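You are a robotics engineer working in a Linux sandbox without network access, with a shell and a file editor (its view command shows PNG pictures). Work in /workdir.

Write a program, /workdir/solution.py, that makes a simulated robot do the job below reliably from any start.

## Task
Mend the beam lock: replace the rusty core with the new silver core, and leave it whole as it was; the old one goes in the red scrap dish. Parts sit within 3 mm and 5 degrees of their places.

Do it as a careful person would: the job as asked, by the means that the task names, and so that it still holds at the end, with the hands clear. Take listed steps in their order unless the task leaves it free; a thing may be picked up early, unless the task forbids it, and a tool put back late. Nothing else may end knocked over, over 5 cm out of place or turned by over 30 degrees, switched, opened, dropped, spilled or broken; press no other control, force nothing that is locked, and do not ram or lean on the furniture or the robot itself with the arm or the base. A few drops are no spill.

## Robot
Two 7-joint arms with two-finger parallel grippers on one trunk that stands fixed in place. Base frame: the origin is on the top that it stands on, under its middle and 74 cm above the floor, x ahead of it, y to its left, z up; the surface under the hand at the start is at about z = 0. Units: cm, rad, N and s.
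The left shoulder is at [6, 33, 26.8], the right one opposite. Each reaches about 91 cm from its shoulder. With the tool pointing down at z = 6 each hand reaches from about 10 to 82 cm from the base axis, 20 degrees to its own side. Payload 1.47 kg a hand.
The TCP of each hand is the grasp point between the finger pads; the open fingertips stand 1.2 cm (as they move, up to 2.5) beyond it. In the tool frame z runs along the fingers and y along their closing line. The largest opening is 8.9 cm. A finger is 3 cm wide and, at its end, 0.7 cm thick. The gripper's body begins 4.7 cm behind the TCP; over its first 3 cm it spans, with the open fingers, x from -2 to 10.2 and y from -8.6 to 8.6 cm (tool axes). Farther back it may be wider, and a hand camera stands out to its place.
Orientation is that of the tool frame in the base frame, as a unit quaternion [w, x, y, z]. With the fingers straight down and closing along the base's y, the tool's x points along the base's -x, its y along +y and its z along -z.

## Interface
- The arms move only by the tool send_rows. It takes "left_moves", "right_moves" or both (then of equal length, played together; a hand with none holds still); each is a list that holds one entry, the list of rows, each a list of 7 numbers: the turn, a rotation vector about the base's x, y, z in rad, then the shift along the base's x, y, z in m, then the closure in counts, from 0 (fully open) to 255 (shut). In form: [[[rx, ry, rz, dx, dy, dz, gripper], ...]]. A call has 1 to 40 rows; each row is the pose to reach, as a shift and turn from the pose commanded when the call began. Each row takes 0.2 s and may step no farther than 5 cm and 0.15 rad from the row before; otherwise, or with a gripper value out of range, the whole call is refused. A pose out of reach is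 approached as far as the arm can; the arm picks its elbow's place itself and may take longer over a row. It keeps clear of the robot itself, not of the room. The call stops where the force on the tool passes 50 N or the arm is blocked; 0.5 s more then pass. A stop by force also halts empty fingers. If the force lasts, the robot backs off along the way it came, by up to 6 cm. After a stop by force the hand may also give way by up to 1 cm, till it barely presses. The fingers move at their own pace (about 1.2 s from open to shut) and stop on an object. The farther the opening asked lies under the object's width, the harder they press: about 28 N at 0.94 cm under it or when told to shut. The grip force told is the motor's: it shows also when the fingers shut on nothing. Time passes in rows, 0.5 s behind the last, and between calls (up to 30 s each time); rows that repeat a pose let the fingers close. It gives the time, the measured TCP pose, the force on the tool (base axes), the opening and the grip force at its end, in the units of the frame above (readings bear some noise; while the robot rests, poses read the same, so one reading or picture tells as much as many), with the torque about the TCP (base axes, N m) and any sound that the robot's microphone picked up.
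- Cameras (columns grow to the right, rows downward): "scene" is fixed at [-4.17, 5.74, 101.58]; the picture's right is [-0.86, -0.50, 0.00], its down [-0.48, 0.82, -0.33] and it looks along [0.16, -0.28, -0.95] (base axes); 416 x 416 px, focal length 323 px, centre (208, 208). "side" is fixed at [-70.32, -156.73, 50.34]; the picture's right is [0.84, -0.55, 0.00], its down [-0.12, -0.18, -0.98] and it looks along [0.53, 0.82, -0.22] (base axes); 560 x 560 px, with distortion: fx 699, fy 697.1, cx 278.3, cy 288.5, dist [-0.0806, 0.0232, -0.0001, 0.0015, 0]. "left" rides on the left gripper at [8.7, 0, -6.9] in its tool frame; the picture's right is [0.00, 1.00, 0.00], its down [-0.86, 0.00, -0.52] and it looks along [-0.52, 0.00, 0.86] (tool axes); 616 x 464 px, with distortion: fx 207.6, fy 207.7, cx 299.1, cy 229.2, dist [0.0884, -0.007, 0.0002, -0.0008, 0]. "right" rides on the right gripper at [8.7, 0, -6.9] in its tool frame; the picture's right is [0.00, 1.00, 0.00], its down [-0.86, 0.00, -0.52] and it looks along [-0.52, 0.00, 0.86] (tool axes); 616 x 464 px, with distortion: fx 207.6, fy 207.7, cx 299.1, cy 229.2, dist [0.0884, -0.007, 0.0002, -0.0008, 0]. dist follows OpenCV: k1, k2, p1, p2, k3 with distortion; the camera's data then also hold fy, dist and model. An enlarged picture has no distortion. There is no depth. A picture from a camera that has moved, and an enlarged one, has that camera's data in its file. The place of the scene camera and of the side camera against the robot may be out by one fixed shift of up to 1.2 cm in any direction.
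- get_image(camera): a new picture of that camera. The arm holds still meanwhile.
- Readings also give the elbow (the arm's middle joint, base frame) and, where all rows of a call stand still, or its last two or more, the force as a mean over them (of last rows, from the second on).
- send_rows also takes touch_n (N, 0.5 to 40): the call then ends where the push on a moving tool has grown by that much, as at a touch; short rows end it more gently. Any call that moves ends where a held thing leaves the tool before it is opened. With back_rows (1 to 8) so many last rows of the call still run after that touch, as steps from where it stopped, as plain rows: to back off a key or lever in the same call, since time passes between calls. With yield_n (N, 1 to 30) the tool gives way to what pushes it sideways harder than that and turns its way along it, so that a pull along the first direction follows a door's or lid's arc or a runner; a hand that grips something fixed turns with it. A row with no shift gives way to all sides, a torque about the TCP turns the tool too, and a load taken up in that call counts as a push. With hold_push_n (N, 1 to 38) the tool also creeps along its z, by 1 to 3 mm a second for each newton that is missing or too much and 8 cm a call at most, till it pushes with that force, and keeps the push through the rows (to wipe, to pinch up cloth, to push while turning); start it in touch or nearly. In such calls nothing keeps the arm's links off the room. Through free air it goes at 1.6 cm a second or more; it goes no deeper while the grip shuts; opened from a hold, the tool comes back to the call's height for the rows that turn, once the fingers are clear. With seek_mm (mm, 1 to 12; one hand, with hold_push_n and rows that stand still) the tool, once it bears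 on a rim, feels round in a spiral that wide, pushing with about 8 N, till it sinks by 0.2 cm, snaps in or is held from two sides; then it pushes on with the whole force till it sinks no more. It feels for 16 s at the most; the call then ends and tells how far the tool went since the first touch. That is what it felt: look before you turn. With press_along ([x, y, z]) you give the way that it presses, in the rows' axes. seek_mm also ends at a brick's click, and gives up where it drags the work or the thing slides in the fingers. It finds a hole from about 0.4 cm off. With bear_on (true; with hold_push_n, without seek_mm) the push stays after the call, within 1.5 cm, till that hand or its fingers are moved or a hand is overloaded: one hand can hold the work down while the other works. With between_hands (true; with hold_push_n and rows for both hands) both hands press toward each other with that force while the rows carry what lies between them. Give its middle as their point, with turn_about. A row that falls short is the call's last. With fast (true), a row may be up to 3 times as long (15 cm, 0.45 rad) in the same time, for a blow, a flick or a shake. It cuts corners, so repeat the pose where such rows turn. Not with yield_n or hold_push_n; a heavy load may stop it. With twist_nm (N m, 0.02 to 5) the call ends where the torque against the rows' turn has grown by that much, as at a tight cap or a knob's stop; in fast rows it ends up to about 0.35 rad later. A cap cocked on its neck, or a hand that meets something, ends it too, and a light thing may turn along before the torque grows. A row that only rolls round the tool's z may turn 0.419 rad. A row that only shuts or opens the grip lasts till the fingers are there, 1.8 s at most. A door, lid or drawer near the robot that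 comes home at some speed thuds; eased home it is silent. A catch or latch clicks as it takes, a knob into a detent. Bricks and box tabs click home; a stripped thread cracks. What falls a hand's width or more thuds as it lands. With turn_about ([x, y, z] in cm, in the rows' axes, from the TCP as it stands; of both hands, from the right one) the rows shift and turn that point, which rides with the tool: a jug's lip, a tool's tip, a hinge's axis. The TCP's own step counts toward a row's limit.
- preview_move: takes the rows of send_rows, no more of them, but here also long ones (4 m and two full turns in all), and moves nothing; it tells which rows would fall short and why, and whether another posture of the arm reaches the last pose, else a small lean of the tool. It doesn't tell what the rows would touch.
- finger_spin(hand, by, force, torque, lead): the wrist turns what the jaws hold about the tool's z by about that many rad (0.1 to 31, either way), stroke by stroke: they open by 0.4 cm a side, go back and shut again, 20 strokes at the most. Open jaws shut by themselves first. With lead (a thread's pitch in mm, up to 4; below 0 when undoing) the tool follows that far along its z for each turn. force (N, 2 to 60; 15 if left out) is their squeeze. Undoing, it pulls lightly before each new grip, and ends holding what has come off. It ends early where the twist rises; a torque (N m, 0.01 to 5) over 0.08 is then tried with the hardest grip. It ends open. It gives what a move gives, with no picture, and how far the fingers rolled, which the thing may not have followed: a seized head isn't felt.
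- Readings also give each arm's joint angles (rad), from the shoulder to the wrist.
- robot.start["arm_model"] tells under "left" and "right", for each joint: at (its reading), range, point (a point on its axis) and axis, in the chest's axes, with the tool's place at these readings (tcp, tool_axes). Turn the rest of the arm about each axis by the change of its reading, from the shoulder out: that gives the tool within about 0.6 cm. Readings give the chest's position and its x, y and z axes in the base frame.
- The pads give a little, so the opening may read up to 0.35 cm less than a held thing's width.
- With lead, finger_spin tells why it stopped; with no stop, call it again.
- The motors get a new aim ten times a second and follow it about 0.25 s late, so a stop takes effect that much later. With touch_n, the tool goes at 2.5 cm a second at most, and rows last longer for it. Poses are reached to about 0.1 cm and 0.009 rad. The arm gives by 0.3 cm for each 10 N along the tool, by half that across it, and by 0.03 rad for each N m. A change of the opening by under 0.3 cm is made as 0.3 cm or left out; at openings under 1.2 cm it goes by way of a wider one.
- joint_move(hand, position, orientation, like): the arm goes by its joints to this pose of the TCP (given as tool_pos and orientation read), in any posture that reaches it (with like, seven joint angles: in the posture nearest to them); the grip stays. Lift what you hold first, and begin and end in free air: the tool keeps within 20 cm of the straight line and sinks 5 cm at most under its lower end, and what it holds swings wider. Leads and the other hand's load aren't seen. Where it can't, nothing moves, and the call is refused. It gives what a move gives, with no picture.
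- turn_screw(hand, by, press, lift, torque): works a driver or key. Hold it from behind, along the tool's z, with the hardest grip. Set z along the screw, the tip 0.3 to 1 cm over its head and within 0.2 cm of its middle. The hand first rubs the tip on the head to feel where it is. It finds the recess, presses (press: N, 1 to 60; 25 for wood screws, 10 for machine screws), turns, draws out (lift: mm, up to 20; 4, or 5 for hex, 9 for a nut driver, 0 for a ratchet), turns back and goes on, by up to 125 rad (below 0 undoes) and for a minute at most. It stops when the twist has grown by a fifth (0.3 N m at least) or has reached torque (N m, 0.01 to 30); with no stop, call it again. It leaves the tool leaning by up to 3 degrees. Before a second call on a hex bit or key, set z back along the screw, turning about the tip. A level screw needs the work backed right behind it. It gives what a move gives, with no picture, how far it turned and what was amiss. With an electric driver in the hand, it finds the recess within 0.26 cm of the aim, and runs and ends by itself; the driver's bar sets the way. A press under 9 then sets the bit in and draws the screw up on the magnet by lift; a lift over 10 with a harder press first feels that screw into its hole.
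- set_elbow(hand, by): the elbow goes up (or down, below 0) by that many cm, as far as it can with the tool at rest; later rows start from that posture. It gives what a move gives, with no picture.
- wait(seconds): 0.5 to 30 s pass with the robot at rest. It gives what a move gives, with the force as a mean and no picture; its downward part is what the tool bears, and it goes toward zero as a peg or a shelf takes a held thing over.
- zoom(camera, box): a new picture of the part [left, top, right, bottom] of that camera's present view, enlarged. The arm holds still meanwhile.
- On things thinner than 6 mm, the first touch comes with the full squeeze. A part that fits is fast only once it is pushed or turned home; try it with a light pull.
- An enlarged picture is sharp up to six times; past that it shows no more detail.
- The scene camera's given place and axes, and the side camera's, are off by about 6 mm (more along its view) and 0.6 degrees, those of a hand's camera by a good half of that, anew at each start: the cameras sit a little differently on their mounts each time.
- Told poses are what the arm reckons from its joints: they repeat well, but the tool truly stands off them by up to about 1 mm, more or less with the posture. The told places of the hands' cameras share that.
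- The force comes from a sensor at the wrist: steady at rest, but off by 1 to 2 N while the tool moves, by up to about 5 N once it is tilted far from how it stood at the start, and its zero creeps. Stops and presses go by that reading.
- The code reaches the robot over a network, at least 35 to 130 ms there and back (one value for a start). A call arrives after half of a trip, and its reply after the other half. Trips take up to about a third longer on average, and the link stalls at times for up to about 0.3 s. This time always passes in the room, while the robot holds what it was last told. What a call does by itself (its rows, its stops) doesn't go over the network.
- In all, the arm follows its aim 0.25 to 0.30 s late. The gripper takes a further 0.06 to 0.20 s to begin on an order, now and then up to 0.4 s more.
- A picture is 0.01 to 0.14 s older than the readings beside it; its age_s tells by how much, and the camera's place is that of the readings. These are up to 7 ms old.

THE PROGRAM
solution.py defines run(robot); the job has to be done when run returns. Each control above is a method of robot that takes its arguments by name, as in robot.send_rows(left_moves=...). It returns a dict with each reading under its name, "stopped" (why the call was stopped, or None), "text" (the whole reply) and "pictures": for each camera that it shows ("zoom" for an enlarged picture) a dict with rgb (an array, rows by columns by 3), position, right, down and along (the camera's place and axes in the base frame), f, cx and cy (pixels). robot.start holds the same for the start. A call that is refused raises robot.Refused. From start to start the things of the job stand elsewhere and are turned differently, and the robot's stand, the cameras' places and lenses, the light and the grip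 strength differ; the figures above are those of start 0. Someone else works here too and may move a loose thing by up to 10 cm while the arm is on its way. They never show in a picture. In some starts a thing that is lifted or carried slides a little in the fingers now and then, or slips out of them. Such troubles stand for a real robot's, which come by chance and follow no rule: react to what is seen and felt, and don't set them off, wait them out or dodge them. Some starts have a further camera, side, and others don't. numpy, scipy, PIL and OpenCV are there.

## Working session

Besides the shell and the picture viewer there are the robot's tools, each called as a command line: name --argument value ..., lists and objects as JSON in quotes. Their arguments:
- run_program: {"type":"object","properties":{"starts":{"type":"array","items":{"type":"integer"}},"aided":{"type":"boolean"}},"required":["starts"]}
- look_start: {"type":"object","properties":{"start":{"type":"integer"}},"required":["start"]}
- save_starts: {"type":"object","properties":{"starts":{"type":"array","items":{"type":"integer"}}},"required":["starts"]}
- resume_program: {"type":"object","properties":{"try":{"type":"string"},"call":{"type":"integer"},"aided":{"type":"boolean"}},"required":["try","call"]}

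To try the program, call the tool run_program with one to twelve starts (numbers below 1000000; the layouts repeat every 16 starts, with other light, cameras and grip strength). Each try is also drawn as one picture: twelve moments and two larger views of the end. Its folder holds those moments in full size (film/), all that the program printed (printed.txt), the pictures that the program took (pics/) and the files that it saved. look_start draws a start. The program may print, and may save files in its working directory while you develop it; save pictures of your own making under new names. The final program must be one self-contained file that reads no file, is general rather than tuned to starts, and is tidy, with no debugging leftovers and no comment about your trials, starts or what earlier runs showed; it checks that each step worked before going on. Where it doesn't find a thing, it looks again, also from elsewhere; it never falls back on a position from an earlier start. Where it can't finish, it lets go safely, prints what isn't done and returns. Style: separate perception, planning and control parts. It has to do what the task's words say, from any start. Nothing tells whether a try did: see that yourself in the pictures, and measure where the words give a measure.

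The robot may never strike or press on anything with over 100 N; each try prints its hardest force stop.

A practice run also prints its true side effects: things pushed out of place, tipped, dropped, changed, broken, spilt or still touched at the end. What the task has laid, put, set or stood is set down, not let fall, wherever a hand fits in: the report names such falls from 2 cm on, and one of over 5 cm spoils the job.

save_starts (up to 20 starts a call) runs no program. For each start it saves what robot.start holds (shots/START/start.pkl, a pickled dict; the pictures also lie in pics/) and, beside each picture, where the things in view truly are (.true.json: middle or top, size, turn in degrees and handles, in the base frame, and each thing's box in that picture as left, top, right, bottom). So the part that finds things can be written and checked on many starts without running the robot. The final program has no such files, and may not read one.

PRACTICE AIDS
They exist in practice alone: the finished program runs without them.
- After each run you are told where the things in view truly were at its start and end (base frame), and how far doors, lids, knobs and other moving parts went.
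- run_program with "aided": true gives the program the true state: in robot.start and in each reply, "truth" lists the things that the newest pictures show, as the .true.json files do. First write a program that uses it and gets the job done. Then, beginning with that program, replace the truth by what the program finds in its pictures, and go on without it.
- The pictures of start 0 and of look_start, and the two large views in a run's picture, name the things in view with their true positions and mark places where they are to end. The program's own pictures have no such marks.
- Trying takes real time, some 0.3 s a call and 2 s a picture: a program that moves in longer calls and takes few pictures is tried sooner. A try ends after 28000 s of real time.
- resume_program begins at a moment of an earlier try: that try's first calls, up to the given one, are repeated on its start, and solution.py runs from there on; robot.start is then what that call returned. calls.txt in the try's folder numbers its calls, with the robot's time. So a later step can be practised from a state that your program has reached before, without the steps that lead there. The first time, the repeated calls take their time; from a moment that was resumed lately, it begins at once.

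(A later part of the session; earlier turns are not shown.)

```bash
cd /workdir; cat src/a_head.py src/b1_shapes.py src/b2_models.py
```

```text
"""Replaces the rusty core of the beam lock with the new silver one.

Parts: geometry, perception, planning, control, and the job that joins them.
Lengths are in cm, angles in rad unless a name says degrees, forces in N.
"""
import contextlib
import enum
import functools
import itertools
from dataclasses import dataclass, replace

import cv2
import numpy as np
from scipy.spatial import ConvexHull
from scipy.spatial.distance import cdist
from scipy.spatial.transform import Rotation

# =============================================================================
# Geometry
# =============================================================================

X, Y, UP = np.eye(3)
DOWN = np.diag([-1.0, 1.0, -1.0])       # the tool with its fingers straight down
SIDES = ("left", "right")
FULL_OPENING = 8.88


class Failure(Exception):
    """A step that could not be done."""


def other_side(side):
    return SIDES[1 - SIDES.index(side)]


def unit(v):
    return np.asarray(v, float) / np.linalg.norm(v, axis=-1, keepdims=True)


def spin(axis, angle):
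    """Rotation matrices about one axis, for one angle or for many."""
    return Rotation.from_rotvec(np.multiply.outer(angle, axis)).as_matrix()


def rotvec(rot):
    return Rotation.from_matrix(rot).as_rotvec()


class Pose:
    """A frame: its origin and its axes (the columns of rot)."""

    def __init__(self, pos=(0, 0, 0), rot=np.eye(3)):
        self.pos, self.rot = np.array(pos, float), np.array(rot, float)

    @staticmethod
    def level(x, y, z, yaw):
        return Pose([x, y, z], spin(UP, yaw))

    @property
    def yaw(self):
        return np.arctan2(self.rot[1, 0], self.rot[0, 0])

    def __call__(self, points):
        return np.asarray(points, float) @ self.rot.T + self.pos

    def __matmul__(self, other):
        return Pose(self(other.pos), self.rot @ other.rot)

    def inverse(self):
        return Pose(-self.pos @ self.rot, self.rot.T)

    def local(self, points):
        return (np.asarray(points, float) - self.pos) @ self.rot

    def shifted(self, by):
        return Pose(self.pos + by, self.rot)

    def turned(self, axis, angle):
        """This frame, turned about one of its own axes."""
        return Pose(self.pos, self.rot @ spin(axis, angle))

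    def gap(self, other):
        """Distance and angle to another frame."""
        return np.linalg.norm(self.pos - other.pos), np.linalg.norm(rotvec(self.rot.T @ other.rot))


def fingertip(opening):
    """How far the fingertips stand beyond the TCP at an opening."""
    return np.sqrt(5.5 ** 2 - (opening / 2 - 0.8935) ** 2) - 2.969


# =============================================================================
# Perception: shapes and their edges in a picture
# =============================================================================

def circle(radius, z, x=0.0, y=0.0):
    angles = np.arange(24) * np.pi / 12
    return np.c_[x + radius * np.cos(angles), y + radius * np.sin(angles), np.full(24, z)]


def oblong(half_x, half_y, corner, z, x=0.0, y=0.0):
    """A level rectangle with rounded corners."""
    quarter, step = np.divmod(np.arange(20), 5)
    angles = (quarter + step / 4) * np.pi / 2
    signs = np.array([[1, 1], [-1, 1], [-1, -1], [1, -1]])[quarter]
    flat = signs * [half_x - corner, half_y - corner] + corner * np.c_[np.cos(angles), np.sin(angles)]
    return np.c_[flat + [x, y], np.full(20, z)]


def prism(top, bottom):
    """The solid under a level contour, down to a height."""
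    return np.vstack([top, top * [1, 1, 0] + bottom * UP])


def cuboid(xs, ys, zs):
    return np.array(list(itertools.product(xs, ys, zs)), float)


@dataclass
class Shape:
    """Points along the edges of convex solids and along marks on them, and the solids' faces."""
    points: np.ndarray
    tangents: np.ndarray
    normals: np.ndarray     # of the two faces that meet at each point
    sharp: np.ndarray       # whether the edge shows also where it is no outline
    hulls: list

    @staticmethod
    def of(solids=(), rims=(), lines=(), spacing=0.1):
        """Solids are given by their corners, rims as level contours, lines as (from, to, one facing or two)."""
        edges, hulls = [(a, b, facings[0], facings[-1]) for a, b, *facings in lines], []
        for rim in rims:
            edges += [(a, b, UP, UP) for a, b in zip(rim, np.roll(rim, 1, 0))]
        for corners in solids:
            hull = ConvexHull(corners)
            hulls.append(np.unique(hull.equations.round(5), axis=0))
            for face, k in itertools.product(range(len(hull.simplices)), range(3)):
                one, two = hull.equations[face, :3], hull.equations[hull.neighbors[face, k], :3]
                if face < hull.neighbors[face, k] and one @ two < 0.9999:
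                    edges.append((*corners[np.delete(hull.simplices[face], k)], one, two))
        a, b, one, two = np.array(edges, float).swapaxes(0, 1)
        lengths = np.linalg.norm(b - a, axis=1)
        along = np.arange(spacing / 2, lengths.sum(), spacing)
        edge = np.searchsorted(np.cumsum(lengths), along)
        tangents = unit(b[edge] - a[edge])
        cosine = (one * two).sum(1)[edge]
        return Shape(b[edge] - tangents * (np.cumsum(lengths)[edge] - along)[:, None], tangents,
                     np.stack([one, two], 1)[edge], (cosine < 0.8) | (cosine > 0.9999), hulls)

    def at(self, pose):
        hulls = [np.c_[faces[:, :3] @ pose.rot.T, faces[:, 3] - faces[:, :3] @ (pose.pos @ pose.rot)]
                 for faces in self.hulls]
        return Shape(pose(self.points), self.tangents @ pose.rot.T, self.normals @ pose.rot.T, self.sharp, hulls)

    def __add__(self, other):
        return Shape(np.vstack([self.points, other.points]), np.vstack([self.tangents, other.tangents]),
                     np.vstack([self.normals, other.normals]), np.r_[self.sharp, other.sharp],
                     self.hulls + other.hulls)


def hidden(points, eye, hulls):
    """Which points lie in or behind some convex solids, seen from an eye."""
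    covered = np.zeros(len(points), bool)
    for faces in hulls:
        inside = -(points @ faces[:, :3].T + faces[:, 3] + 0.02)
        outward = (eye - points) @ faces[:, :3].T + 1e-9
        enters = np.where(outward < 0, inside / outward, 0).max(1, initial=0)
        covered |= enters < np.where(outward > 0, inside / outward, 1).min(1, initial=1)
    return covered


def heading(across, count):
    """Which of so many directions, over half a turn, each edge is square to."""
    return np.round(np.arctan2(across[:, 1], across[:, 0]) * count / np.pi).astype(int) % count


def balanced(evidence, across):
    """The mean evidence for some edges; the direction that is borne out worst counts for half."""
    weights = (across @ np.array([[1, 0.707, 0, -0.707], [0, 0.707, 1, 0.707]])) ** 8 + 1e-3
    return (evidence.mean(-1) + (evidence @ (weights / weights.sum(0)).astype(np.float32)).min(-1)) / 2


class View:
    """A picture without distortion, its camera's pose, and the solids that may block its sight."""

    EDGE = 0.015    # a step in the log of the brightness, per pixel, that makes a clear edge

    def __init__(self, picture, camera, blockers=(), tint=None):
        self.rgb, self.camera, self.blockers = picture["rgb"], camera, list(blockers)
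        self.focal, self.centre = picture["f"], np.array([picture["cx"], picture["cy"]])
        self.size = np.array(self.rgb.shape[1::-1])
        self.levels = np.log(cv2.GaussianBlur(self.rgb.astype(np.float32), (0, 0), 0.9) + 18)
        if tint:
            self.levels = np.dstack([tint(*np.moveaxis(self.levels, 2, 0))] * 3)

    def project(self, points):
        seen = self.camera.local(points)
        return seen[..., :2] / np.maximum(seen[..., 2:], 0.1) * self.focal + self.centre

    def scale(self, point):
        """Pixels to the cm at a point."""
        return self.focal / max(self.camera.local(point)[2], 1)

    def shows(self, points, blockers=None):
        pixels = self.project(points)
        inside = np.all((pixels > 3) & (pixels < self.size - 4), axis=1)
        inside[inside] = ~hidden(points[inside], self.camera.pos, self.blockers if blockers is None else blockers)
        return inside

    def around(self, layer, points, radius):
        """The mean of a layer of the picture within about a radius of each point."""
        column, row = np.clip(self.project(points).round().astype(int), 0, self.size - 1).T
        width = 1 + int(2 * radius * self.scale(points.mean(0)))
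        return cv2.blur(layer.astype(np.float32), (width, width))[row, column]

    def edges(self, shape, most, cell=2, sliding=False):
        """Points of a shape's edges that the picture should show, and their directions in the picture.

        Of the points that run the same way through a cell of pixels, one is kept."""
        facing = (shape.normals * (self.camera.pos - shape.points)[:, None]).sum(2) > 0
        keep = np.flatnonzero((facing[:, 0] != facing[:, 1]) | (shape.sharp & facing[:, 0]))
        keep = keep[::1 + len(keep) // (4 * most)]
        if sliding:
            keep = keep[~hidden(shape.points[keep], self.camera.pos, shape.hulls)]
        else:
            keep = keep[self.shows(shape.points[keep], shape.hulls + self.blockers)]
        points = shape.points[keep]
        pixels = self.project(points)
        across = unit((self.project(points + 1e-3 * shape.tangents[keep]) - pixels)[:, ::-1] * [1, -1] + 1e-12)
        keep = np.sort(np.unique(np.round(pixels / cell) @ [4, 1e5] + heading(across, 4), return_index=True)[1])
        keep = keep[np.linspace(0, len(keep) - 1, min(most, len(keep))).astype(int)]
        return points[keep], across[keep]

    def clearness(self):
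        """For eight directions: how clear an edge runs through each pixel."""
        dx, dy = (cv2.Sobel(self.levels, cv2.CV_32F, 1 - k, k, scale=1 / 8) for k in (0, 1))
        slopes = np.array([np.sqrt(((dx * np.cos(angle) + dy * np.sin(angle)) ** 2).mean(2))
                           for angle in np.arange(8, dtype=np.float32) * np.pi / 8])
        square = np.maximum(slopes - 1.5 * np.roll(slopes, 4, 0), 0) ** 2
        return square / (square + self.EDGE ** 2)

    def edge_maps(self, shrink):
        """For eight directions: how clear an edge lies near each pixel of the shrunk picture."""
        maps = []
        for clear in self.clearness:
            clear = cv2.dilate(clear, np.ones((1 + 2 * round(shrink / 2),) * 2))
            clear = cv2.resize(clear, None, fx=1 / shrink, fy=1 / shrink, interpolation=cv2.INTER_AREA)
            maps.append(np.pad((clear + cv2.dilate(clear, np.ones((3, 3)))) / 2, 1, constant_values=0.25))
        return np.array(maps)

    def nearest_edges(self, pixels, across, reach):
        """Looks square to each expected edge. Gives the offset of the likeliest one and its clearness."""
        offsets = np.arange(-np.ceil(2 * reach) - 2, np.ceil(2 * reach) + 3)
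        samples = (pixels[:, None, None] + offsets[:, None, None] * across[:, None, None]
                   + np.arange(-2, 3)[:, None] * (across[:, ::-1] * [1, -1])[:, None, None])
        samples = samples.reshape(len(pixels), -1, 2).astype(np.float32)
        profile = cv2.remap(self.levels, samples, None, cv2.INTER_LINEAR, borderMode=cv2.BORDER_REPLICATE)
        profile = profile.reshape(len(pixels), len(offsets), 5, 3).mean(2)
        slope = np.linalg.norm(profile[:, 2:] - profile[:, :-2], axis=2) / (2 * 3 ** 0.5)
        before, middle, after = slope[:, :-2], slope[:, 1:-1], slope[:, 2:]
        peaks = offsets[2:-2] + 0.5 * (before - after) / np.minimum(before - 2 * middle + after, -1e-9)
        clear = np.where((middle >= before) & (middle > after), middle ** 2 / (middle ** 2 + self.EDGE ** 2), 0)
        best = (clear * np.exp(-0.5 * (peaks / reach) ** 2)).argmax(1)
        rows = np.arange(len(pixels))
        return np.clip(peaks[rows, best], offsets[0], offsets[-1]), clear[rows, best]

    def support(self, shape):
        """The share of a shape's edges that the picture bears out."""
        points, across = self.edges(shape, 600)
        if len(points) < 8:
            return 0.0
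        miss, clear = self.nearest_edges(self.project(points), across, 1.5)
        return balanced(clear * np.exp(-0.5 * (miss / 1.5) ** 2), across)


def nudged(pose, pivot, change):
    """A pose after a shift and a turn, both given in a pivot's frame."""
    return pivot @ Pose(change[:3], Rotation.from_rotvec(change[3:]).as_matrix()) @ pivot.inverse() @ pose


def search(view, shape, guesses, shifts, step, count):
    """Slides some guesses of a shape's pose by many shifts. Gives the best few poses that differ."""
    middle = guesses[0](shape.points.mean(0)) + shifts.mean(0)
    shrink = max(1.05, 0.5 * step * view.scale(middle))
    maps = view.edge_maps(shrink)
    _, height, width = maps.shape
    # Shifts are taken in patches, within which the shape shows the same edges.
    patch = np.round((shifts - shifts.mean(0)) / (0.3 * np.linalg.norm(middle - view.camera.pos))) @ [1, 1e2, 1e4]
    found = []
    for guess, some in itertools.product(guesses, [shifts[patch == k] for k in np.unique(patch)]):
        points, across = view.edges(shape.at(guess.shifted(some.mean(0))), 150, 2 * shrink, np.ptp(shifts, axis=0).max() > 5)
        if len(points) < 12:
            continue
        x, y, z = (view.camera.local(points - some.mean(0)).T[:, None].astype(np.float32)
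                   + (some @ view.camera.rot).T[:, :, None].astype(np.float32))
        zoom, (left, top) = np.float32(view.focal / shrink) / np.maximum(z, 0.1), (view.centre + 0.5) / shrink + 1
        column = np.clip(x * zoom + np.float32(left), 0, width - 1).astype(np.int32)
        row = np.clip(y * zoom + np.float32(top), 0, height - 1).astype(np.int32)
        scores = balanced(maps.ravel()[(heading(across, 8) * height + row) * width + column], across)
        found.append((scores.max(), guess.shifted(some[scores.argmax()])))
    best, probes = [], shape.points[::1 + len(shape.points) // 200]
    for score, pose in sorted(found, key=lambda entry: -entry[0]):
        if len(best) < count and all(cdist(pose(probes), old(probes)).min(1).max() > 3 * step for old in best):
            best.append(pose)
            pose.score = score  # dev
    return best


def fit(sights, guess, pivot, doubts, reach, start=None):
    """Moves a pose until the edges of its shapes meet those in their views, given as (view, shape).

    Doubts tell how far the guess may be off along and about the pivot's axes; reach is how far the
    start may be off, in cm. Gives the pose and its support."""
    doubts = np.array(doubts, float)
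    off = pivot.inverse() @ (start or guess) @ guess.inverse() @ pivot
    change = np.r_[off.pos, rotvec(off.rot)]
    for share in (1, 0.7, 0.5, 0.35, 0.25, 0.15, 0.1, 0):
        pose, rows, misses, weights = nudged(guess, pivot, change), [], [], []
        for view, shape in sights:
            points, across = view.edges(shape.at(pose), 400)
            if len(points) < 8:
                continue
            pixels = view.project(points)
            width = max(share * reach * view.scale(points.mean(0)), 1.3)
            miss, clear = view.nearest_edges(pixels, across, width)
            moved = [view.project(nudged(guess, pivot, change + 1e-4 * axis)(pose.local(points))) for axis in np.eye(6)]
            rows.append(((np.array(moved) - pixels) * across).sum(2).T * doubts / 1e-4 / (0.5 * width))
            misses.append(miss / (0.5 * width))
            weights.append(clear * min(1, 50 / len(points)))
        if not rows:
            return guess, 0.0
        rows, misses, weights, stride = np.vstack(rows), np.concatenate(misses), np.concatenate(weights), np.zeros(6)
        for _ in range(4):
            trusted = rows.T * weights / (1 + (misses - rows @ stride) ** 2 / 2)
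            stride = np.linalg.solve(trusted @ rows + np.eye(6), trusted @ misses - change / (doubts + 1e-9))
        change = change + stride * doubts
    pose = nudged(guess, pivot, change)
    return pose, np.mean([view.support(shape.at(pose)) for view, shape in sights])


def grid(reach, step, axes=(X, Y)):
    """Shifts along two axes, out to a reach."""
    line = step * np.arange(-np.ceil(reach / step), np.ceil(reach / step) + 1)
    return np.array(list(itertools.product(line, line))) @ np.array(axes)


# =============================================================================
# Perception: what the things look like
# =============================================================================

def slab(half_thickness, *profile):
    """The edges of a flat piece that stands in the x-z plane, from its half widths at some heights."""
    contour = np.array([[-x, 0, z] for x, z in profile[::-1]] + [[x, 0, z] for x, z in profile])
    normals, half = unit(np.cross(np.diff(contour, axis=0), Y)), half_thickness * Y
    return ([(a + s * half, b + s * half, s * Y, normal) for a, b, normal in zip(contour, contour[1:], normals) for s in (-1, 1)]
            + [(a - half, a + half, one, two) for a, one, two in zip(contour[1:], normals, normals[1:]) if a[2] < 0.3])


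def hoop(radius, wire, z):
    """A ring of wire that stands in the x-z plane."""
    around, over = (angles.ravel() for angles in np.meshgrid(np.arange(96) * np.pi / 48, np.arange(12) * np.pi / 6))

    def normal(around, over):
        return np.c_[np.cos(over) * np.cos(around), np.sin(over), np.cos(over) * np.sin(around)]

    points = radius * normal(around, 0 * over) + wire * normal(around, over) + z * UP
    along, across = (Shape(points, unit(np.cross(*pair)), np.stack(pair, 1), np.zeros(len(points), bool), [])
                     for pair in [(normal(around, over - 0.26), normal(around, over + 0.26)),
                                  (normal(around - 0.033, over + 0.01), normal(around + 0.033, over + 0.01))])
    return along + across


def turned_part(*profile):
    """A round solid about the z axis, from its radii at some heights."""
    return np.vstack([circle(radius, z) for radius, z in profile])


HOUSING = prism(oblong(2.8, 4.7, 0.7, 7.5), 4.7)
BEAM = np.vstack([oblong(19.8, half_width, 0.3, z) for half_width, z in ((3.5, 0.1), (5.45, 2.4), (5.45, 3.6))])
BEAM_SHAPE = Shape.of([BEAM, HOUSING], spacing=0.4)

HOUSING_SHAPE = Shape.of(
    [HOUSING]
    + [prism(oblong(1.3, 1.4, 0.2, 7.7, y=y), 7.5) for y in (-2.8, 2.8)]
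    + [np.vstack([prism(circle(0.3, 8.25, x, -3), 7.7), circle(0.2, 8.35, x, -3)]) for x in (-0.8, 0.8)],
    [circle(0.22, 7.7, y=2.8), circle(0.72, 7.5)])

PLATE_SHAPE = Shape.of(
    [prism(oblong(1.68, 4.18, 0.6, 0.78), 0)],
    [circle(0.86, 0.8), circle(0.22, 0.8, y=2.8), circle(0.4, 0.8, -0.8, -3), circle(0.4, 0.8, 0.8, -3)])
PLATE_SHAPE += Shape.of(
    rims=[circle(0.86, 0.0), circle(0.22, 0.0, y=2.8), circle(0.4, 0.0, -0.8, -3), circle(0.4, 0.0, 0.8, -3)]).at(Pose(rot=DOWN))

PLATE_LETTERS = grid(1, 0.1) * [1.1, 0.25, 0] + [0, -1.6, 0.8]      # where its upper side bears a word

CORE_BARREL = Shape.of(
    [turned_part((0.45, 0), (0.61, 0.15), (0.61, 0.41)), turned_part((0.61, 0.55), (0.61, 2.2)),
     turned_part((0.95, 2.2), (0.95, 2.4)), turned_part((0.755, 2.4), (0.755, 3.12), (0.68, 3.2))], spacing=0.06)

WAFER = np.array([[-0.21, 0.61, 0], [0.21, 0.61, 0], [0.21, 0.61, 0.09], [-0.21, 0.61, 0.09]])

CORE_SLOT = Shape.of(rims=[oblong(0.39, 0.121, 0.005, 3.2)], spacing=0.04)

CORE_SHAPE = CORE_BARREL + CORE_SLOT + Shape.of(
    [cuboid((0.55 * s, 0.95 * s), (-0.14, 0.14), (1.92, 2.2)) for s in (-1, 1)],
    lines=[(*WAFER[[k - 1, k]] * [1, s, 1] + z * UP, s * Y)
           for s in (-1, 1) for z in (0.745, 0.995, 1.245, 1.495) for k in range(4)], spacing=0.06)

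KEY_SHAPE = Shape.of(
    [np.vstack([cuboid((inset - x, x - inset), (-y, y), (4 - z + inset, 4 + z - inset))
                for x, z in ((0.68, 1.28), (1.18, 0.78)) for inset, y in ((0.0, 0.18), (0.03, 0.27), (0.1, 0.3))])],
    lines=slab(0.1, (0.12, 0.0), (0.35, 0.25), (0.26, 0.52), (0.34, 0.82), (0.25, 1.1), (0.31, 1.42), (0.25, 1.7),
               (0.35, 2.0), (0.35, 2.35), (0.65, 2.35), (0.65, 2.7)), spacing=0.04)

PIN_SHAFT = Shape.of([turned_part((0.06, 0.0), (0.11, 0.12), (0.11, 2.3)), turned_part((0.36, 2.3), (0.36, 2.55))],
                     spacing=0.03)
PIN_SHAPE = PIN_SHAFT + hoop(0.95, 0.115, 3.58)

# Seen from the plane of its ring, the pin shows only the ring's outer side.
PIN_EDGE_ON = PIN_SHAFT + Shape.of(
    [turned_part(*[(0.95 + 0.115 * np.cos(over), 0.115 * np.sin(over)) for over in np.arange(-3, 4) * np.pi / 6])],
    spacing=0.03).at(Pose([0, 0, 3.58], spin(X, np.pi / 2)))

STAND_BLOCKS = [(1.6, 1.2, 2.3, 3.4, -2.0), (1.0, 1.0, 2.3, 3.4, 3.0), (1.6, 1.6, 2.1, -3.2, -2.0)]

STAND_SHAPE = (
    Shape.of([prism(oblong(6.47, 5.47, 0.1, 0.87), 0)], spacing=0.3)
    + Shape.of([prism(oblong(a, b, 0.2, top, x, y), 0.9) for a, b, top, x, y in STAND_BLOCKS],
               [oblong(0.45, 0.18, 0.01, 2.3, 3.4, -2), circle(0.25, 2.3, 3.4, 3), circle(0.7, 2.1, -3.2, -2)]))

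DISH_SHAPE = Shape.of(rims=[oblong(6.42, 4.95, 1.0, 2.97)], spacing=0.2)

# The leaflet's sheet leans back from its lower edge. Its lower half is looked for, with the lines between its panels.
SHEET = Pose(rot=spin(X, -0.47))
LEAFLET_SHAPE = Shape.of(
    lines=[(SHEET([x, 0, 0.9]), SHEET([x, 0, 14.5]), SHEET(-Y)) for x in (-21.0, -10.0, 5.0, 21.0)]
    + [(SHEET([-20.0, 0, z]), SHEET([20.0, 0, z]), SHEET(-Y)) for z in (0.1, 14.5)], spacing=0.3)
LEAFLET_SHAPE.hulls += Shape.of([SHEET(cuboid((-21, 21), (0.1, 0.5), (0, 30)))]).hulls


def finger_lines(opening):
    """Edges of the two fingers that stand out against the background, in the tool frame."""
    tip, lines = fingertip(opening), []
    for s in (-1, 1):
        inner, outer = s * opening / 2, s * (opening / 2 + 0.694)
        lines += [([-1.437, inner, tip - 2.7], [-1.437, inner, tip - 0.5], X),
                  ([-1.1, inner, tip - 0.189], [1.1, inner, tip - 0.189], X),
                  ([1.62, outer, tip - 0.9], [1.62, outer, tip - 0.35], X),
                  ([1.57, outer - s * 0.12, tip - 0.255], [1.57, outer - s * 0.38, tip - 0.255], X)]
    return Shape.of(lines=lines, spacing=0.05)


@functools.lru_cache
def gripper_shape(opening):
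    """Solids that cover the gripper, in the tool frame."""
    half, tip, solids = opening / 2, fingertip(opening), [cuboid((-2.5, 3.2), (-5, 5), (-14, -4.2))]
    for s in (-1, 1):
        solids += [cuboid((-1.55, 1.7), (s * (half - 0.03), s * (half + 0.8)), (tip - 5.5, tip - 0.15)),
                   np.vstack([cuboid((-1.6, 1.7), (s * (half + 0.2), s * (half + 1.8)), [tip - 2.2]),
                              cuboid((-1.9, 1.9), (s * 1.0, s * (4.5 + 0.6 * half)), [-5])])]
    return Shape.of(solids, spacing=0.6)
```

```bash
cd /workdir; cat src/b3_scene.py
```

```text
# =============================================================================
# Perception: the things of the job, and where they are
# =============================================================================

def box(middle, half, frame=Pose()):
    return frame @ Pose(middle), np.array(half, float)


def lying(height, slope, roll=0.0):
    """The pose of a part on its side, with its tip at a height and its head toward +x."""
    return Pose([0, 0, height], spin(Y, np.pi / 2 - slope) @ spin(UP, np.pi / 2 + roll))


def from_above(height, yaw):
    """The two ways for the tool to take an upright part, in the part's frame."""
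    return [Pose([0, 0, height], spin(UP, yaw + half_turn) @ DOWN) for half_turn in (0, np.pi)]


@dataclass(eq=False)
class Thing:
    name: str
    shape: Shape                # seen from near
    boxes: list                 # what the arms keep clear of
    size: float                 # the radius of the part of it that is looked at
    spot: tuple                 # the middle of that part
    outline: Shape = None       # seen from afar, where that differs
    colour: object = None       # a test of (red, green, blue) that holds around its spot
    tint: object = None         # a mix of the logs of (red, green, blue) in which it stands out when it lies about
    yaws: tuple = (0, 2 * np.pi)    # how it may be turned
    base: object = None         # the thing or hand that carries it
    local: Pose = None          # its pose there, or in the room; None while it isn't known
    trace: np.ndarray = None    # where it was when it went missing

    @property
    def pose(self):
        return self.base.pose @ self.local if self.base else self.local

    def put(self, pose, base=None):
        self.base, self.local = base, pose

    def lose(self):
        self.trace = self.pose.pos
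        self.put(None)


@dataclass(eq=False)
class Socket:
    """A hole that takes a part."""
    base: Thing
    seats: list                 # the part's poses in it
    depth: float                # how far the part goes in
    lean: float = 0             # how far it may lean there


@dataclass(eq=False)
class Part(Thing):
    """A part of the lock. Its frame has its origin at its lower end, and z up when it is fitted."""
    length: float = 0
    width: float = 0            # between the pads
    grips: list = ()
    home: Socket = None         # in the lock
    berth: Socket = None        # in the stand
    rests: list = ()            # how it may lie on level ground
    stem: float = None          # up to where it may be held while the other hand takes its head
    play: tuple = ()            # how far it may turn in the fingers, about the tool's axes
    in_grip: Shape = None       # seen from a hand that is set to take its head, where that differs
    round: bool = False         # whether its head can be gripped from all sides
    fallen: bool = False        # whether it lies where it fell, and not where it was set down

    @property
    def middle(self):
        return self.pose([0, 0, self.length / 2])

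    @property
    def upright(self):
        return self.pose.rot[2, 2] > 0.88

    @property
    def upside_down(self):
        return self.pose.rot[2, 2] < -0.97

    @property
    def stands(self):
        """Whether it can stand upright on the table."""
        return any(rest.rot[2, 2] > 0.99 for rest in self.rests)

    def on_table(self, pose):
        """Whether it rests on the bare table at a pose."""
        return any(abs(abs(rest.rot[2, 2]) - abs(pose.rot[2, 2])) < 0.07
                   and abs(rest([0, 0, self.length / 2])[2] - pose([0, 0, self.length / 2])[2]) < 0.2
                   and (self.stem or abs(pose.rot[2, 2]) > 0.995) for rest in self.rests)

    def stem_width(self, direction):
        """Its width along a direction in the room, where it is held for the other hand."""
        points = self.shape.points
        return np.ptp(self.pose(points[points[:, 2] < self.stem]) @ direction) if self.stem else self.width

    @property
    def thinnest(self):
        """The least width at which the fingers can have a hold on it."""
        return min(self.width, self.stem_width(self.pose.rot[:, 0]) if self.stem else self.length)

    @property
    def balls(self):
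        return [[*point, 0.5] for point in self.shape.points[::40]]


def either_way(*place):
    return [Pose(place), Pose(place).turned(UP, np.pi)]


class Scene:
    """What is known of the things on the table."""

    def __init__(self):
        self.lock = lock = Thing(
            "beam lock", HOUSING_SHAPE,
            [box([0, 0, 3.3], [19.8, 5.5, 1.3]), box([0, 0, 2.5], [19.8, 4.8, 1.5]), box([0, 0, 2.48], [19.8, 3.7, 2.48]),
             box([0, 0, 6], [2.8, 4.7, 1.7])]
            + [box([0, 0, -0.6], [3.1, 2.3, 0.6], Pose([14.5, 2.5 * s, 6.2], spin(X, 0.46 * s))) for s in (-1, 1)],
            6.0, (0, 0, 8), BEAM_SHAPE)
        self.stand = stand = Thing(
            "stand", STAND_SHAPE, [box([0, 0, 0.45], [6.5, 5.5, 0.45])]
            + [box([x, y, top / 2], [a, b, top / 2]) for a, b, top, x, y in STAND_BLOCKS], 8.5, (0, 1, 0.9),
            colour=lambda r, g, b: (r > 1.25 * b) & (r * b < 1.2 * g * g))
        self.dish = Thing(
            "scrap dish", DISH_SHAPE, [box([0, 0, 0.2], [6.5, 5, 0.2])]
            + [box([6.3 * s, 0, 1.5], [0.2, 5, 1.5]) for s in (-1, 1)]
            + [box([0, 4.8 * s, 1.5], [6.5, 0.2, 1.5]) for s in (-1, 1)], 9.5, (0, 0, 1.5),
            colour=lambda r, g, b: (r > 1.3 * g) & (r * b > 1.2 * g * g))
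        self.leaflet = Thing(
            "leaflet", LEAFLET_SHAPE, [box([0, 3, 15], [21, 3, 15.5], SHEET), box([0, 12, 4], [21, 8, 4])],
            24.0, (0, 2, 4), yaws=(-2.6, -0.5))
        self.key = Part(
            "key", KEY_SHAPE, [box([0, 0, 2.65], [1.2, 0.5, 2.65])], 4.0, (0, 0, 4.1),
            colour=lambda r, g, b: b > 1.26 * g, length=5.3, width=0.6, grips=from_above(5.55, 0),
            home=Socket(lock, [Pose([0, 0, 6.15])], 2.35), berth=Socket(stand, either_way(3.4, -2, 0.9), 1.4, 0.2),
            rests=[lying(0.3, 0), lying(1.18, 0, np.pi / 2)], stem=2.2, play=(0.015, 0.05, 0.01))
        self.pin = Part(
            "ring pin", PIN_SHAPE, [box([0, 0, 2.35], [1.1, 0.4, 2.35])], 3.6, (0, 0, 2.4),
            tint=lambda r, g, b: np.maximum((r + g) / 2 - b, 0.15), length=4.7, width=0.24, grips=from_above(5.4, 0),
            home=Socket(lock, [Pose([0, 2.8, 6.2])], 2.3), berth=Socket(stand, either_way(3.4, 3, 0.9), 1.4, 0.2),
            rests=[lying(0.66, -0.12), lying(0.1, 0.11)], stem=1.9, play=(0.02, 0.05, 0.02), in_grip=PIN_EDGE_ON)
        self.plate = Part(
            "plate", PLATE_SHAPE, [box([0, 0, 0.4], [1.7, 4.2, 0.4])], 6.0, (0, 0, 0.8),
            length=0.8, width=3.4, grips=from_above(2.57, np.pi / 2),
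            home=Socket(lock, [Pose([0, 0, 7.7])], 0.8),
            rests=[Pose()], play=(0.02, 0.06, 0.01))
        self.old_core = self.core("rusty core", lambda r, g, b: r > 1.5 * b)
        self.new_core = self.core("new core", lambda r, g, b: r < 1.5 * b)
        self.things = [self.lock, self.stand, self.dish, self.leaflet,
                       self.key, self.pin, self.plate, self.old_core, self.new_core]
        for part in (self.key, self.pin, self.plate, self.old_core):
            part.put(part.home.seats[0], lock)

    def core(self, name, colour):
        return Part(
            name, CORE_SHAPE, [box([0, 0, 1.6], [0.95, 0.95, 1.6])], 3.0, (0, 0, 2.4), CORE_BARREL, colour,
            length=3.2, width=1.48, grips=from_above(5.04, np.pi / 2),
            home=Socket(self.lock, either_way(0, 0, 5.3), 2.2),
            rests=[lying(0.6, 0.164), Pose(), Pose([0, 0, 3.2], DOWN)], stem=1.55, play=(0.02, 0.06, 0.06),
            in_grip=CORE_BARREL, round=True)

    def known(self):
        return [thing for thing in self.things
                if thing.local is not None and (thing.base is None or thing.base.pose is not None)]

    def standing(self, but=None):
        """The known things that no hand holds."""
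        return [thing for thing in self.known() if thing is not but and thing.base in (None, *self.things)]

    def lies_free(self, part, pose):
        """Whether a part at a pose rests on the bare table, apart from the other parts."""
        return part.on_table(pose) and all(np.linalg.norm((other.middle - pose(part.spot))[:2]) > 3.2 for other in self.standing(part)
                                           if isinstance(other, Part) and other.base is None)

    def ground(self, points, but=None, roofs=True):
        """The height of what a thing would lie on at each point; without roofs, it lies under what overhangs."""
        heights = np.zeros(len(points))
        for thing in self.standing(but):
            if thing in (self.lock, self.stand, self.dish) or (thing is self.plate and thing.upright):
                for frame, half in thing.boxes:
                    top = thing.pose @ frame @ Pose(half[2] * UP)
                    on_top = points - np.outer(top.local(points)[:, 2] / top.rot[2, 2], UP)
                    over = np.all(np.abs(top.local(on_top)[:, :2]) < half[:2], axis=1) & (roofs or frame.pos[2] < half[2] + 0.5)
                    heights[over] = np.maximum(heights[over], on_top[over, 2])
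        return heights


def best_of(fits, near=None):
    """Of some poses with their supports, the one that is borne out best; a small move from a pose is preferred."""
    return max(fits, key=lambda entry: entry[1] - (0.1 * sum(near.gap(entry[0])) if near else 0), default=(near, 0))


class Eyes:
    """Finds things with the hands' cameras, and enters them in the scene."""

    MOUNT = Pose([8.67, 0, -6.9], spin(Y, -np.radians(31.16)) @ spin(UP, np.pi / 2))
    SURE = 0.52     # the share of a shape's edges that a picture has to bear out
    LIKELY = 0.4    # the same, for a thing that is expected at its place
    CERTAIN = 0.63  # the same, for a small part that may be anywhere
    LEANS = [spin(axis, angle) for axis in (X, Y) for angle in (-0.55, 0.55)]

    def __init__(self, robot, scene):
        self.robot, self.scene = robot, scene
        self.mounts = {}      # how the cameras sit on their hands, once that is measured

    # ---- pictures

    def picture(self, hand, point, radius):
        """An enlarged picture of what lies within a radius of a point, and the tool's pose with it."""
        lens = self.robot.start["pictures"][hand.side]
        frame = np.array(lens["rgb"].shape[1::-1])
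        seen = (hand.pose @ self.MOUNT).local(point)
        ray = seen[:2] / max(seen[2], 1)
        half = np.clip(lens["f"] * radius / max(seen[2], 1), frame[0] / 12, frame[0] / 2) * frame / frame[0]
        middle = lens["f"] * ray * (1 + lens["dist"][0] * min(ray @ ray, 2)) + [lens["cx"], lens["cy"]]
        middle = np.clip(middle, half, frame - half)
        corners = [int(round(value)) for value in np.r_[middle - half, middle + half]]
        picture = self.robot.zoom(camera=hand.side, box=corners)["pictures"]["zoom"]
        axes = Rotation.from_matrix(np.c_[picture["right"], picture["down"], picture["along"]]).as_matrix()
        return picture, Pose(hand.pose.pos, axes @ self.MOUNT.rot.T)

    def view(self, hand, point, radius, subjects=()):
        """A view in which the grippers and all things but the subjects may block the sight."""
        picture, tool = self.picture(hand, point, radius)
        shapes = [gripper_shape(one.opening).at(one.pose) for one in (hand, hand.other)]
        shapes += [shape.at(thing.pose) for thing in self.scene.known() if thing not in subjects
                   for shape in (thing.shape, thing.outline) if shape]
        tint = next((thing.tint for thing in subjects if thing.base is None), None)
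        return View(picture, tool @ self.mounts[hand.side], [hull for shape in shapes for hull in shape.hulls], tint)

    def finger_sights(self, hand):
        """Views of the two fingers at their present opening, in the tool frame."""
        tips = [[0, s * hand.opening / 2, fingertip(hand.opening) - 0.8] for s in (-1, 1)]
        tips = tips if hand.opening > 2 else [np.mean(tips, 0)]
        return [(View(self.picture(hand, hand.pose(tip), 3.2)[0], self.MOUNT), finger_lines(hand.opening))
                for tip in tips]

    def calibrate(self, side, sights):
        """Finds how a camera sits on its hand from where it sees the fingers. Tells whether it could."""
        pose, support = best_of(
            fit(sights, Pose(), self.MOUNT, [0.3] * 3 + [0.008] * 3, 0.2, start.shifted(depth * self.MOUNT.rot[:, 2]))
            for start in search(*sights[-1], [Pose()], grid(1.0, 0.06, self.MOUNT.rot.T[:2]), 0.06, 1)
            for depth in (0, -0.5, 0.5))
        log('  calibrated', side, support, (pose.inverse() @ self.MOUNT).pos - self.MOUNT.pos)
        if support > self.SURE:
            self.mounts[side] = pose.inverse() @ self.MOUNT
        return support > self.SURE

    # ---- things that stand or lie on the table

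    def whole(self, thing):
        """The thing with the parts that are fitted to it, and their shape."""
        if isinstance(thing, Part):
            return [thing], thing.outline or thing.shape
        fitted = [part for part in self.scene.things if part.base is thing is self.scene.lock]
        return [thing, *fitted], sum((part.shape.at(part.local) for part in fitted), thing.shape)

    @staticmethod
    def has_colour(view, thing, spots):
        """Whether a view shows a thing's colour at each of some places where its spot may be."""
        if not thing.colour:
            return np.ones(len(spots), bool)
        radius = thing.size / (6 if isinstance(thing, Part) else 3)
        return view.around(thing.colour(*np.moveaxis(view.rgb + 4.0, 2, 0)), spots, radius) > 0.4

    def may_be(self, views, thing, pose):
        """Whether what some views show at a pose has a thing's colour, and is not another thing that is known there."""
        spot, loose = pose([thing.spot]), isinstance(thing, Part)
        alike = [other for other in self.scene.standing(thing)
                 if (other.shape is thing.shape if loose else not isinstance(other, Part))]
        return (any(view.shows(spot)[0] and self.has_colour(view, thing, spot)[0] for view in views)
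                and all(np.linalg.norm(other.pose(other.spot) - spot) > (1 if loose else 8) for other in alike))

    def refine(self, view, thing, guess, reach):
        """The pose near a guess, at its height and lean, that fits a view best, and its support."""
        shape, middle = self.whole(thing)[1], guess(np.multiply(thing.spot, 0.6))
        pivot, step = Pose(middle, spin(UP, np.arctan2(guess.rot[1, 2], guess.rot[0, 2]))), thing.size / 50
        loose = isinstance(thing, Part)
        turns = [nudged(guess, pivot, [0, 0, 0, 0, 0, angle]) for angle in np.arange(-3, 4) * (0.06 if loose else 0.03)]
        raised = loose and not thing.on_table(guess)
        doubts = [0.5, 0.5, 0.15 if raised else 0.04, 0.05 * raised, 0.05 * raised + 0.02 * loose, 0.1]
        return best_of(fit([(view, shape)], start, pivot, doubts, 2 * step)
                       for start in search(view, shape, turns, grid(reach, step), step, 2))

    def right_side(self, views, thing, pose):
        """The plate's outline is the same from both sides: its pose, turned over if its word isn't where it should be."""
        if thing is not self.scene.plate:
            return pose
        turned = Pose([0, 0, thing.length], DOWN)
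        pose = pose if pose.rot[2, 2] > 0 else pose @ turned
        letters = pose(PLATE_LETTERS)
        busy = max(view.around(view.clearness.max(0) > 0.7, letters, 0)[view.shows(letters)].sum() / len(letters)
                   for view in views)
        log('   letters', busy)
        return pose if busy > 0.1 else pose @ turned

    def locate(self, hand, thing, at=None):
        """Measures a thing that should be about where it was. Tells whether it is there."""
        point = thing.pose(thing.spot if at is None else at)
        view = self.view(hand, point, thing.size, self.whole(thing)[0])
        pose, support = self.refine(view, thing, thing.pose, 1.3)
        note('locate', hand, thing, view, pose, support)
        enough = self.LIKELY if pose and pose.gap(thing.pose)[0] < 0.5 else self.SURE
        if support > enough:
            thing.put(pose)
        return support > enough

    def candidates(self, view, thing, rest, lean, point, radius):
        """The likeliest poses of a thing that rests in a given way, level or leaning, within a radius of a point."""
        loose, shape = isinstance(thing, Part), thing.outline or thing.shape
        step = max(0.2, thing.size / 25, radius / 55)
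        shifts = grid(radius, step) + [point[0], point[1], 0]
        if lean is not None:
            rest = Pose(rot=lean) @ rest
            rest = rest.shifted(-rest(shape.points)[:, 2].min() * UP)
            near = [self.scene.ground(shifts + aside, thing) for aside in circle(0.6 * thing.size, 0)[::3]]
            shifts[:, 2] = np.min(near, 0)
            shifts = shifts[np.ptp(near, axis=0) > 0.8]
        elif loose:
            shifts = np.unique(np.vstack([shifts + np.outer(self.scene.ground(shifts, thing, roofs), UP)
                                          for roofs in (True, False)]), axis=0)
        if not len(shifts):
            return []
        rest = rest.shifted(rest(thing.spot) * [-1, -1, 0])
        spots = shifts + rest(thing.spot)
        leaflet = self.scene.leaflet
        likely = view.shows(spots, leaflet.shape.at(leaflet.pose).hulls if loose else []) & (shifts[:, 0] > 0)
        likely &= self.has_colour(view, thing, spots)
        if loose:
            likely &= view.around(view.clearness.max(0), spots, thing.size / 2) > 0.06
        apart = np.clip(1.5 * step / np.linalg.norm(rest(shape.points)[:, :2], axis=1).max(), 0.065, 0.5)
        turns = [Pose.level(0, 0, 0, yaw) @ rest for yaw in np.arange(*thing.yaws, apart)]
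        return search(view, shape, turns, shifts[likely], step, 3) if likely.any() else []

    def suspects(self, hand, thing, point, radius):
        """Where a thing, turned any way, may be within a radius of a point: poses with supports, the best first."""
        subjects, shape = self.whole(thing)
        view = self.view(hand, point, 1.2 * radius + thing.size / 2, subjects)
        ways = [(Pose(), None)]
        if isinstance(thing, Part):
            ways = [(rest, None) for rest in thing.rests] + [(thing.rests[0], lean) for lean in self.LEANS]
        fits, closer = [], []
        for rest, lean in ways:
            if best_of(fits)[1] > self.CERTAIN + 0.05:
                break
            for guess in self.candidates(view, thing, rest, lean, point, radius):
                spot = guess(thing.spot)
                close = next((close for close in closer if np.linalg.norm(close.project(spot) - close.size / 2) < 90), None)
                if close is None:
                    if best_of(fits)[1] > self.CERTAIN + 0.05:
                        break
                    close = self.view(hand, spot, 1.4 * thing.size, subjects)
                    closer.append(close)
                for half_turn in (0, np.pi) if thing in (self.scene.lock, self.scene.plate) else (0,):
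                    pose, support = self.refine(close, thing, guess.turned(UP, half_turn), max(0.6, thing.size / 8))
                    if support > self.LIKELY - 0.1 and self.may_be([close], thing, pose):
                        seen = close.shows(pose(shape.points[::5])).mean()
                        fits.append((self.right_side([close], thing, pose), support * min(1, seen / 0.7)))
                        note(f'discover {guess.score:.2f} {"" if lean is None else "lean"}', hand, thing, close, *fits[-1])
        return sorted(fits, key=lambda entry: -entry[1])

    def discover(self, hand, thing, point, radius):
        """Looks for a thing that stands on the table within a radius of a point. Tells whether it is there."""
        pose, support = best_of(self.suspects(hand, thing, point, radius))
        if support > self.SURE:
            thing.put(pose)
        return support > self.SURE

    def resolve(self, hand, views, part, guesses):
        """Finds the height and lean of a part from two views, near some guesses. Tells whether both bear it out."""
        shape, middle, fits = part.outline or part.shape, [0, 0, part.length / 2], []
        turns = [Pose(guess(middle), spin(UP, yaw) @ spin(X, about_x) @ spin(Y, about_y) @ guess.rot) @ Pose(middle).inverse()
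                 for guess in guesses for yaw in (-0.24, -0.12, 0, 0.12, 0.24)
                 for about_x, about_y in itertools.product((-0.6, -0.3, 0, 0.3, 0.6), repeat=2)]
        turns += [Pose(guesses[0](middle), spin(UP, yaw) @ spin(Y, slope) @ part.rests[0].rot) @ Pose(middle).inverse()
                  for yaw in np.arange(32) * np.pi / 16 for slope in (-0.5, -0.25, 0, 0.25, 0.5)]
        for first, second in (views, views[::-1]):
            for start in search(first, shape, turns, grid(1.5, 0.12), 0.12, 4):
                start = fit([(first, shape)], start, Pose(start(middle)), [0.3, 0.3, 0.3, 0.1, 0.1, 0.1], 0.2)[0]
                along = np.outer(np.arange(-30, 31) * 0.1, unit(start(middle) - first.camera.pos))
                for start in search(second, shape, [start], along, 0.1, 1):
                    for reach in (0.4, 0.15):
                        start, support = fit([(view, shape) for view in views], start, Pose(start(middle)),
                                             [0.5, 0.5, 0.5, 0.2, 0.2, 0.2], reach)
                    points = start(shape.points[::5])
                    if points[:, 2].min() > -0.4 and self.may_be(views, part, start):
                        fits.append((start, support * min(1, np.mean([view.shows(points) for view in views]) / 0.6)))
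        pose, support = best_of(fits)
        for view in views: note('resolve', hand, part, view, pose, support)
        if support > self.SURE:
            part.put(self.right_side(views, part, pose))
        return support > self.SURE

    def is_bare(self, hand, pose, half):
        """Tells whether a patch of the table shows no edges."""
        view = self.view(hand, pose.pos, 1.3 * max(half))
        points = pose(grid(1, 0.05) * [*half, 0])
        in_sight = np.all([view.shows(points + aside) for aside in circle(0.8, 0)[::6]], 0)
        edges = view.around(view.edge_maps(3).max(0).repeat(3, 0).repeat(3, 1), points, 0) > 0.75
        busy = (edges & in_sight).sum() / max(in_sight.sum(), 1)
        log('  bare', busy, view.index)
        return busy < 0.05

    # ---- parts in a hand or in a socket

    def match(self, view, part, guess, pivot, doubts, turns, shifts):
        """Fits a part near a guess, starting from the best of some turns about a pivot and some shifts."""
        shape = part.in_grip or part.shape
        starts = search(view, shape, [nudged(guess, pivot, np.r_[0, 0, 0, turn]) for turn in turns], shifts, 0.06, 3)
        pose, support = best_of((fit([(view, shape)], guess, pivot, doubts, 0.12, start)
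                                 for start in [guess, *starts]), guess)
        if part.round:      # only its slot tells how a core is turned
            rolls = [pose.turned(UP, roll) for roll in np.arange(-16, 16) * np.pi / 32]
            slot, clear = best_of(
                fit([(view, CORE_SLOT)], start, start @ Pose(part.length * UP), [0.1, 0.1, 0.01, 0, 0, 0.1], 0.08)
                for start in [pose, *search(view, CORE_SLOT, rolls, grid(0.16, 0.04, pose.rot.T[:2]), 0.04, 3)])
            return Pose(pose.pos, slot.rot), min(support, clear)
        return pose, support

    def measure_hold(self, hand, sure_of_height):
        """Measures how the held part sits in the fingers. Tells whether it is seen there.

        A shift along the line of sight hardly shows: the part is taken to have kept its height, or else its lean."""
        part = hand.part
        view = self.view(hand, part.pose([0, 0, 0.45 * part.length]), 0.9 * part.size, [part])
        doubts = [0.3, 0.04, 0.012, *part.play] if sure_of_height else [0.012, 0.04, 0.4, *np.multiply(part.play, [1, 0.15, 1])]
        pose, support = self.match(view, part, part.pose, hand.pose @ Pose([0, 0, 1.5]), doubts,
                                   np.outer(np.arange(-8, 9) * 0.04, Y), grid(0.9, 0.06, hand.pose.rot.T[[0, 2]]))
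        note('hold', hand, part, view, pose, support)
        if support > self.LIKELY:
            log('   slid', (hand.pose.inverse() @ pose).pos - part.local.pos, rotvec(hand.pose.rot.T @ pose.rot @ part.local.rot.T))
            part.put(hand.pose.inverse() @ pose, hand)
        return support > self.LIKELY

    def measure_offer(self, hand, part):
        """Measures the part that the other hand holds out, head first. Tells whether it is seen."""
        view = self.view(hand, part.pose([0, 0, 0.7 * part.length]), part.size, [part])
        pose, support = self.match(view, part, part.pose, part.pose @ Pose([0, 0, part.length / 2]),
                                   [0.2, 0.2, 0.1, 0.04, 0.04, 0.1], np.outer(np.arange(-4, 5) * 0.1, UP),
                                   grid(0.8, 0.06, part.pose.rot.T[:2]))
        note('offer', hand, part, view, pose, support)
        if support > self.LIKELY:
            part.put(part.base.pose.inverse() @ pose, part.base)
        return support > self.LIKELY

    def measure_seat(self, hand, part, socket, seat, enough):
        """Measures a part that may stand in a socket, fully in or not. Tells whether it is there."""
        guess = socket.base.pose @ seat
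        view = self.view(hand, guess([0, 0, 0.75 * part.length]), part.size, [part])
        turns = grid(socket.lean, 0.05)
        pose, support = self.match(view, part, guess, guess @ Pose([0, 0, socket.depth / 2]),
                                   [0.03, 0.03, 0.05 if socket.lean else 0.3, *[0.02 + socket.lean] * 3], turns,
                                   np.outer(np.arange(-0.06, 0.2 if socket.lean else socket.depth, 0.06), UP))
        note('seat', hand, part, view, pose, support)
        if support > enough:
            part.put(socket.base.pose.inverse() @ pose, socket.base)
        return support > enough
```

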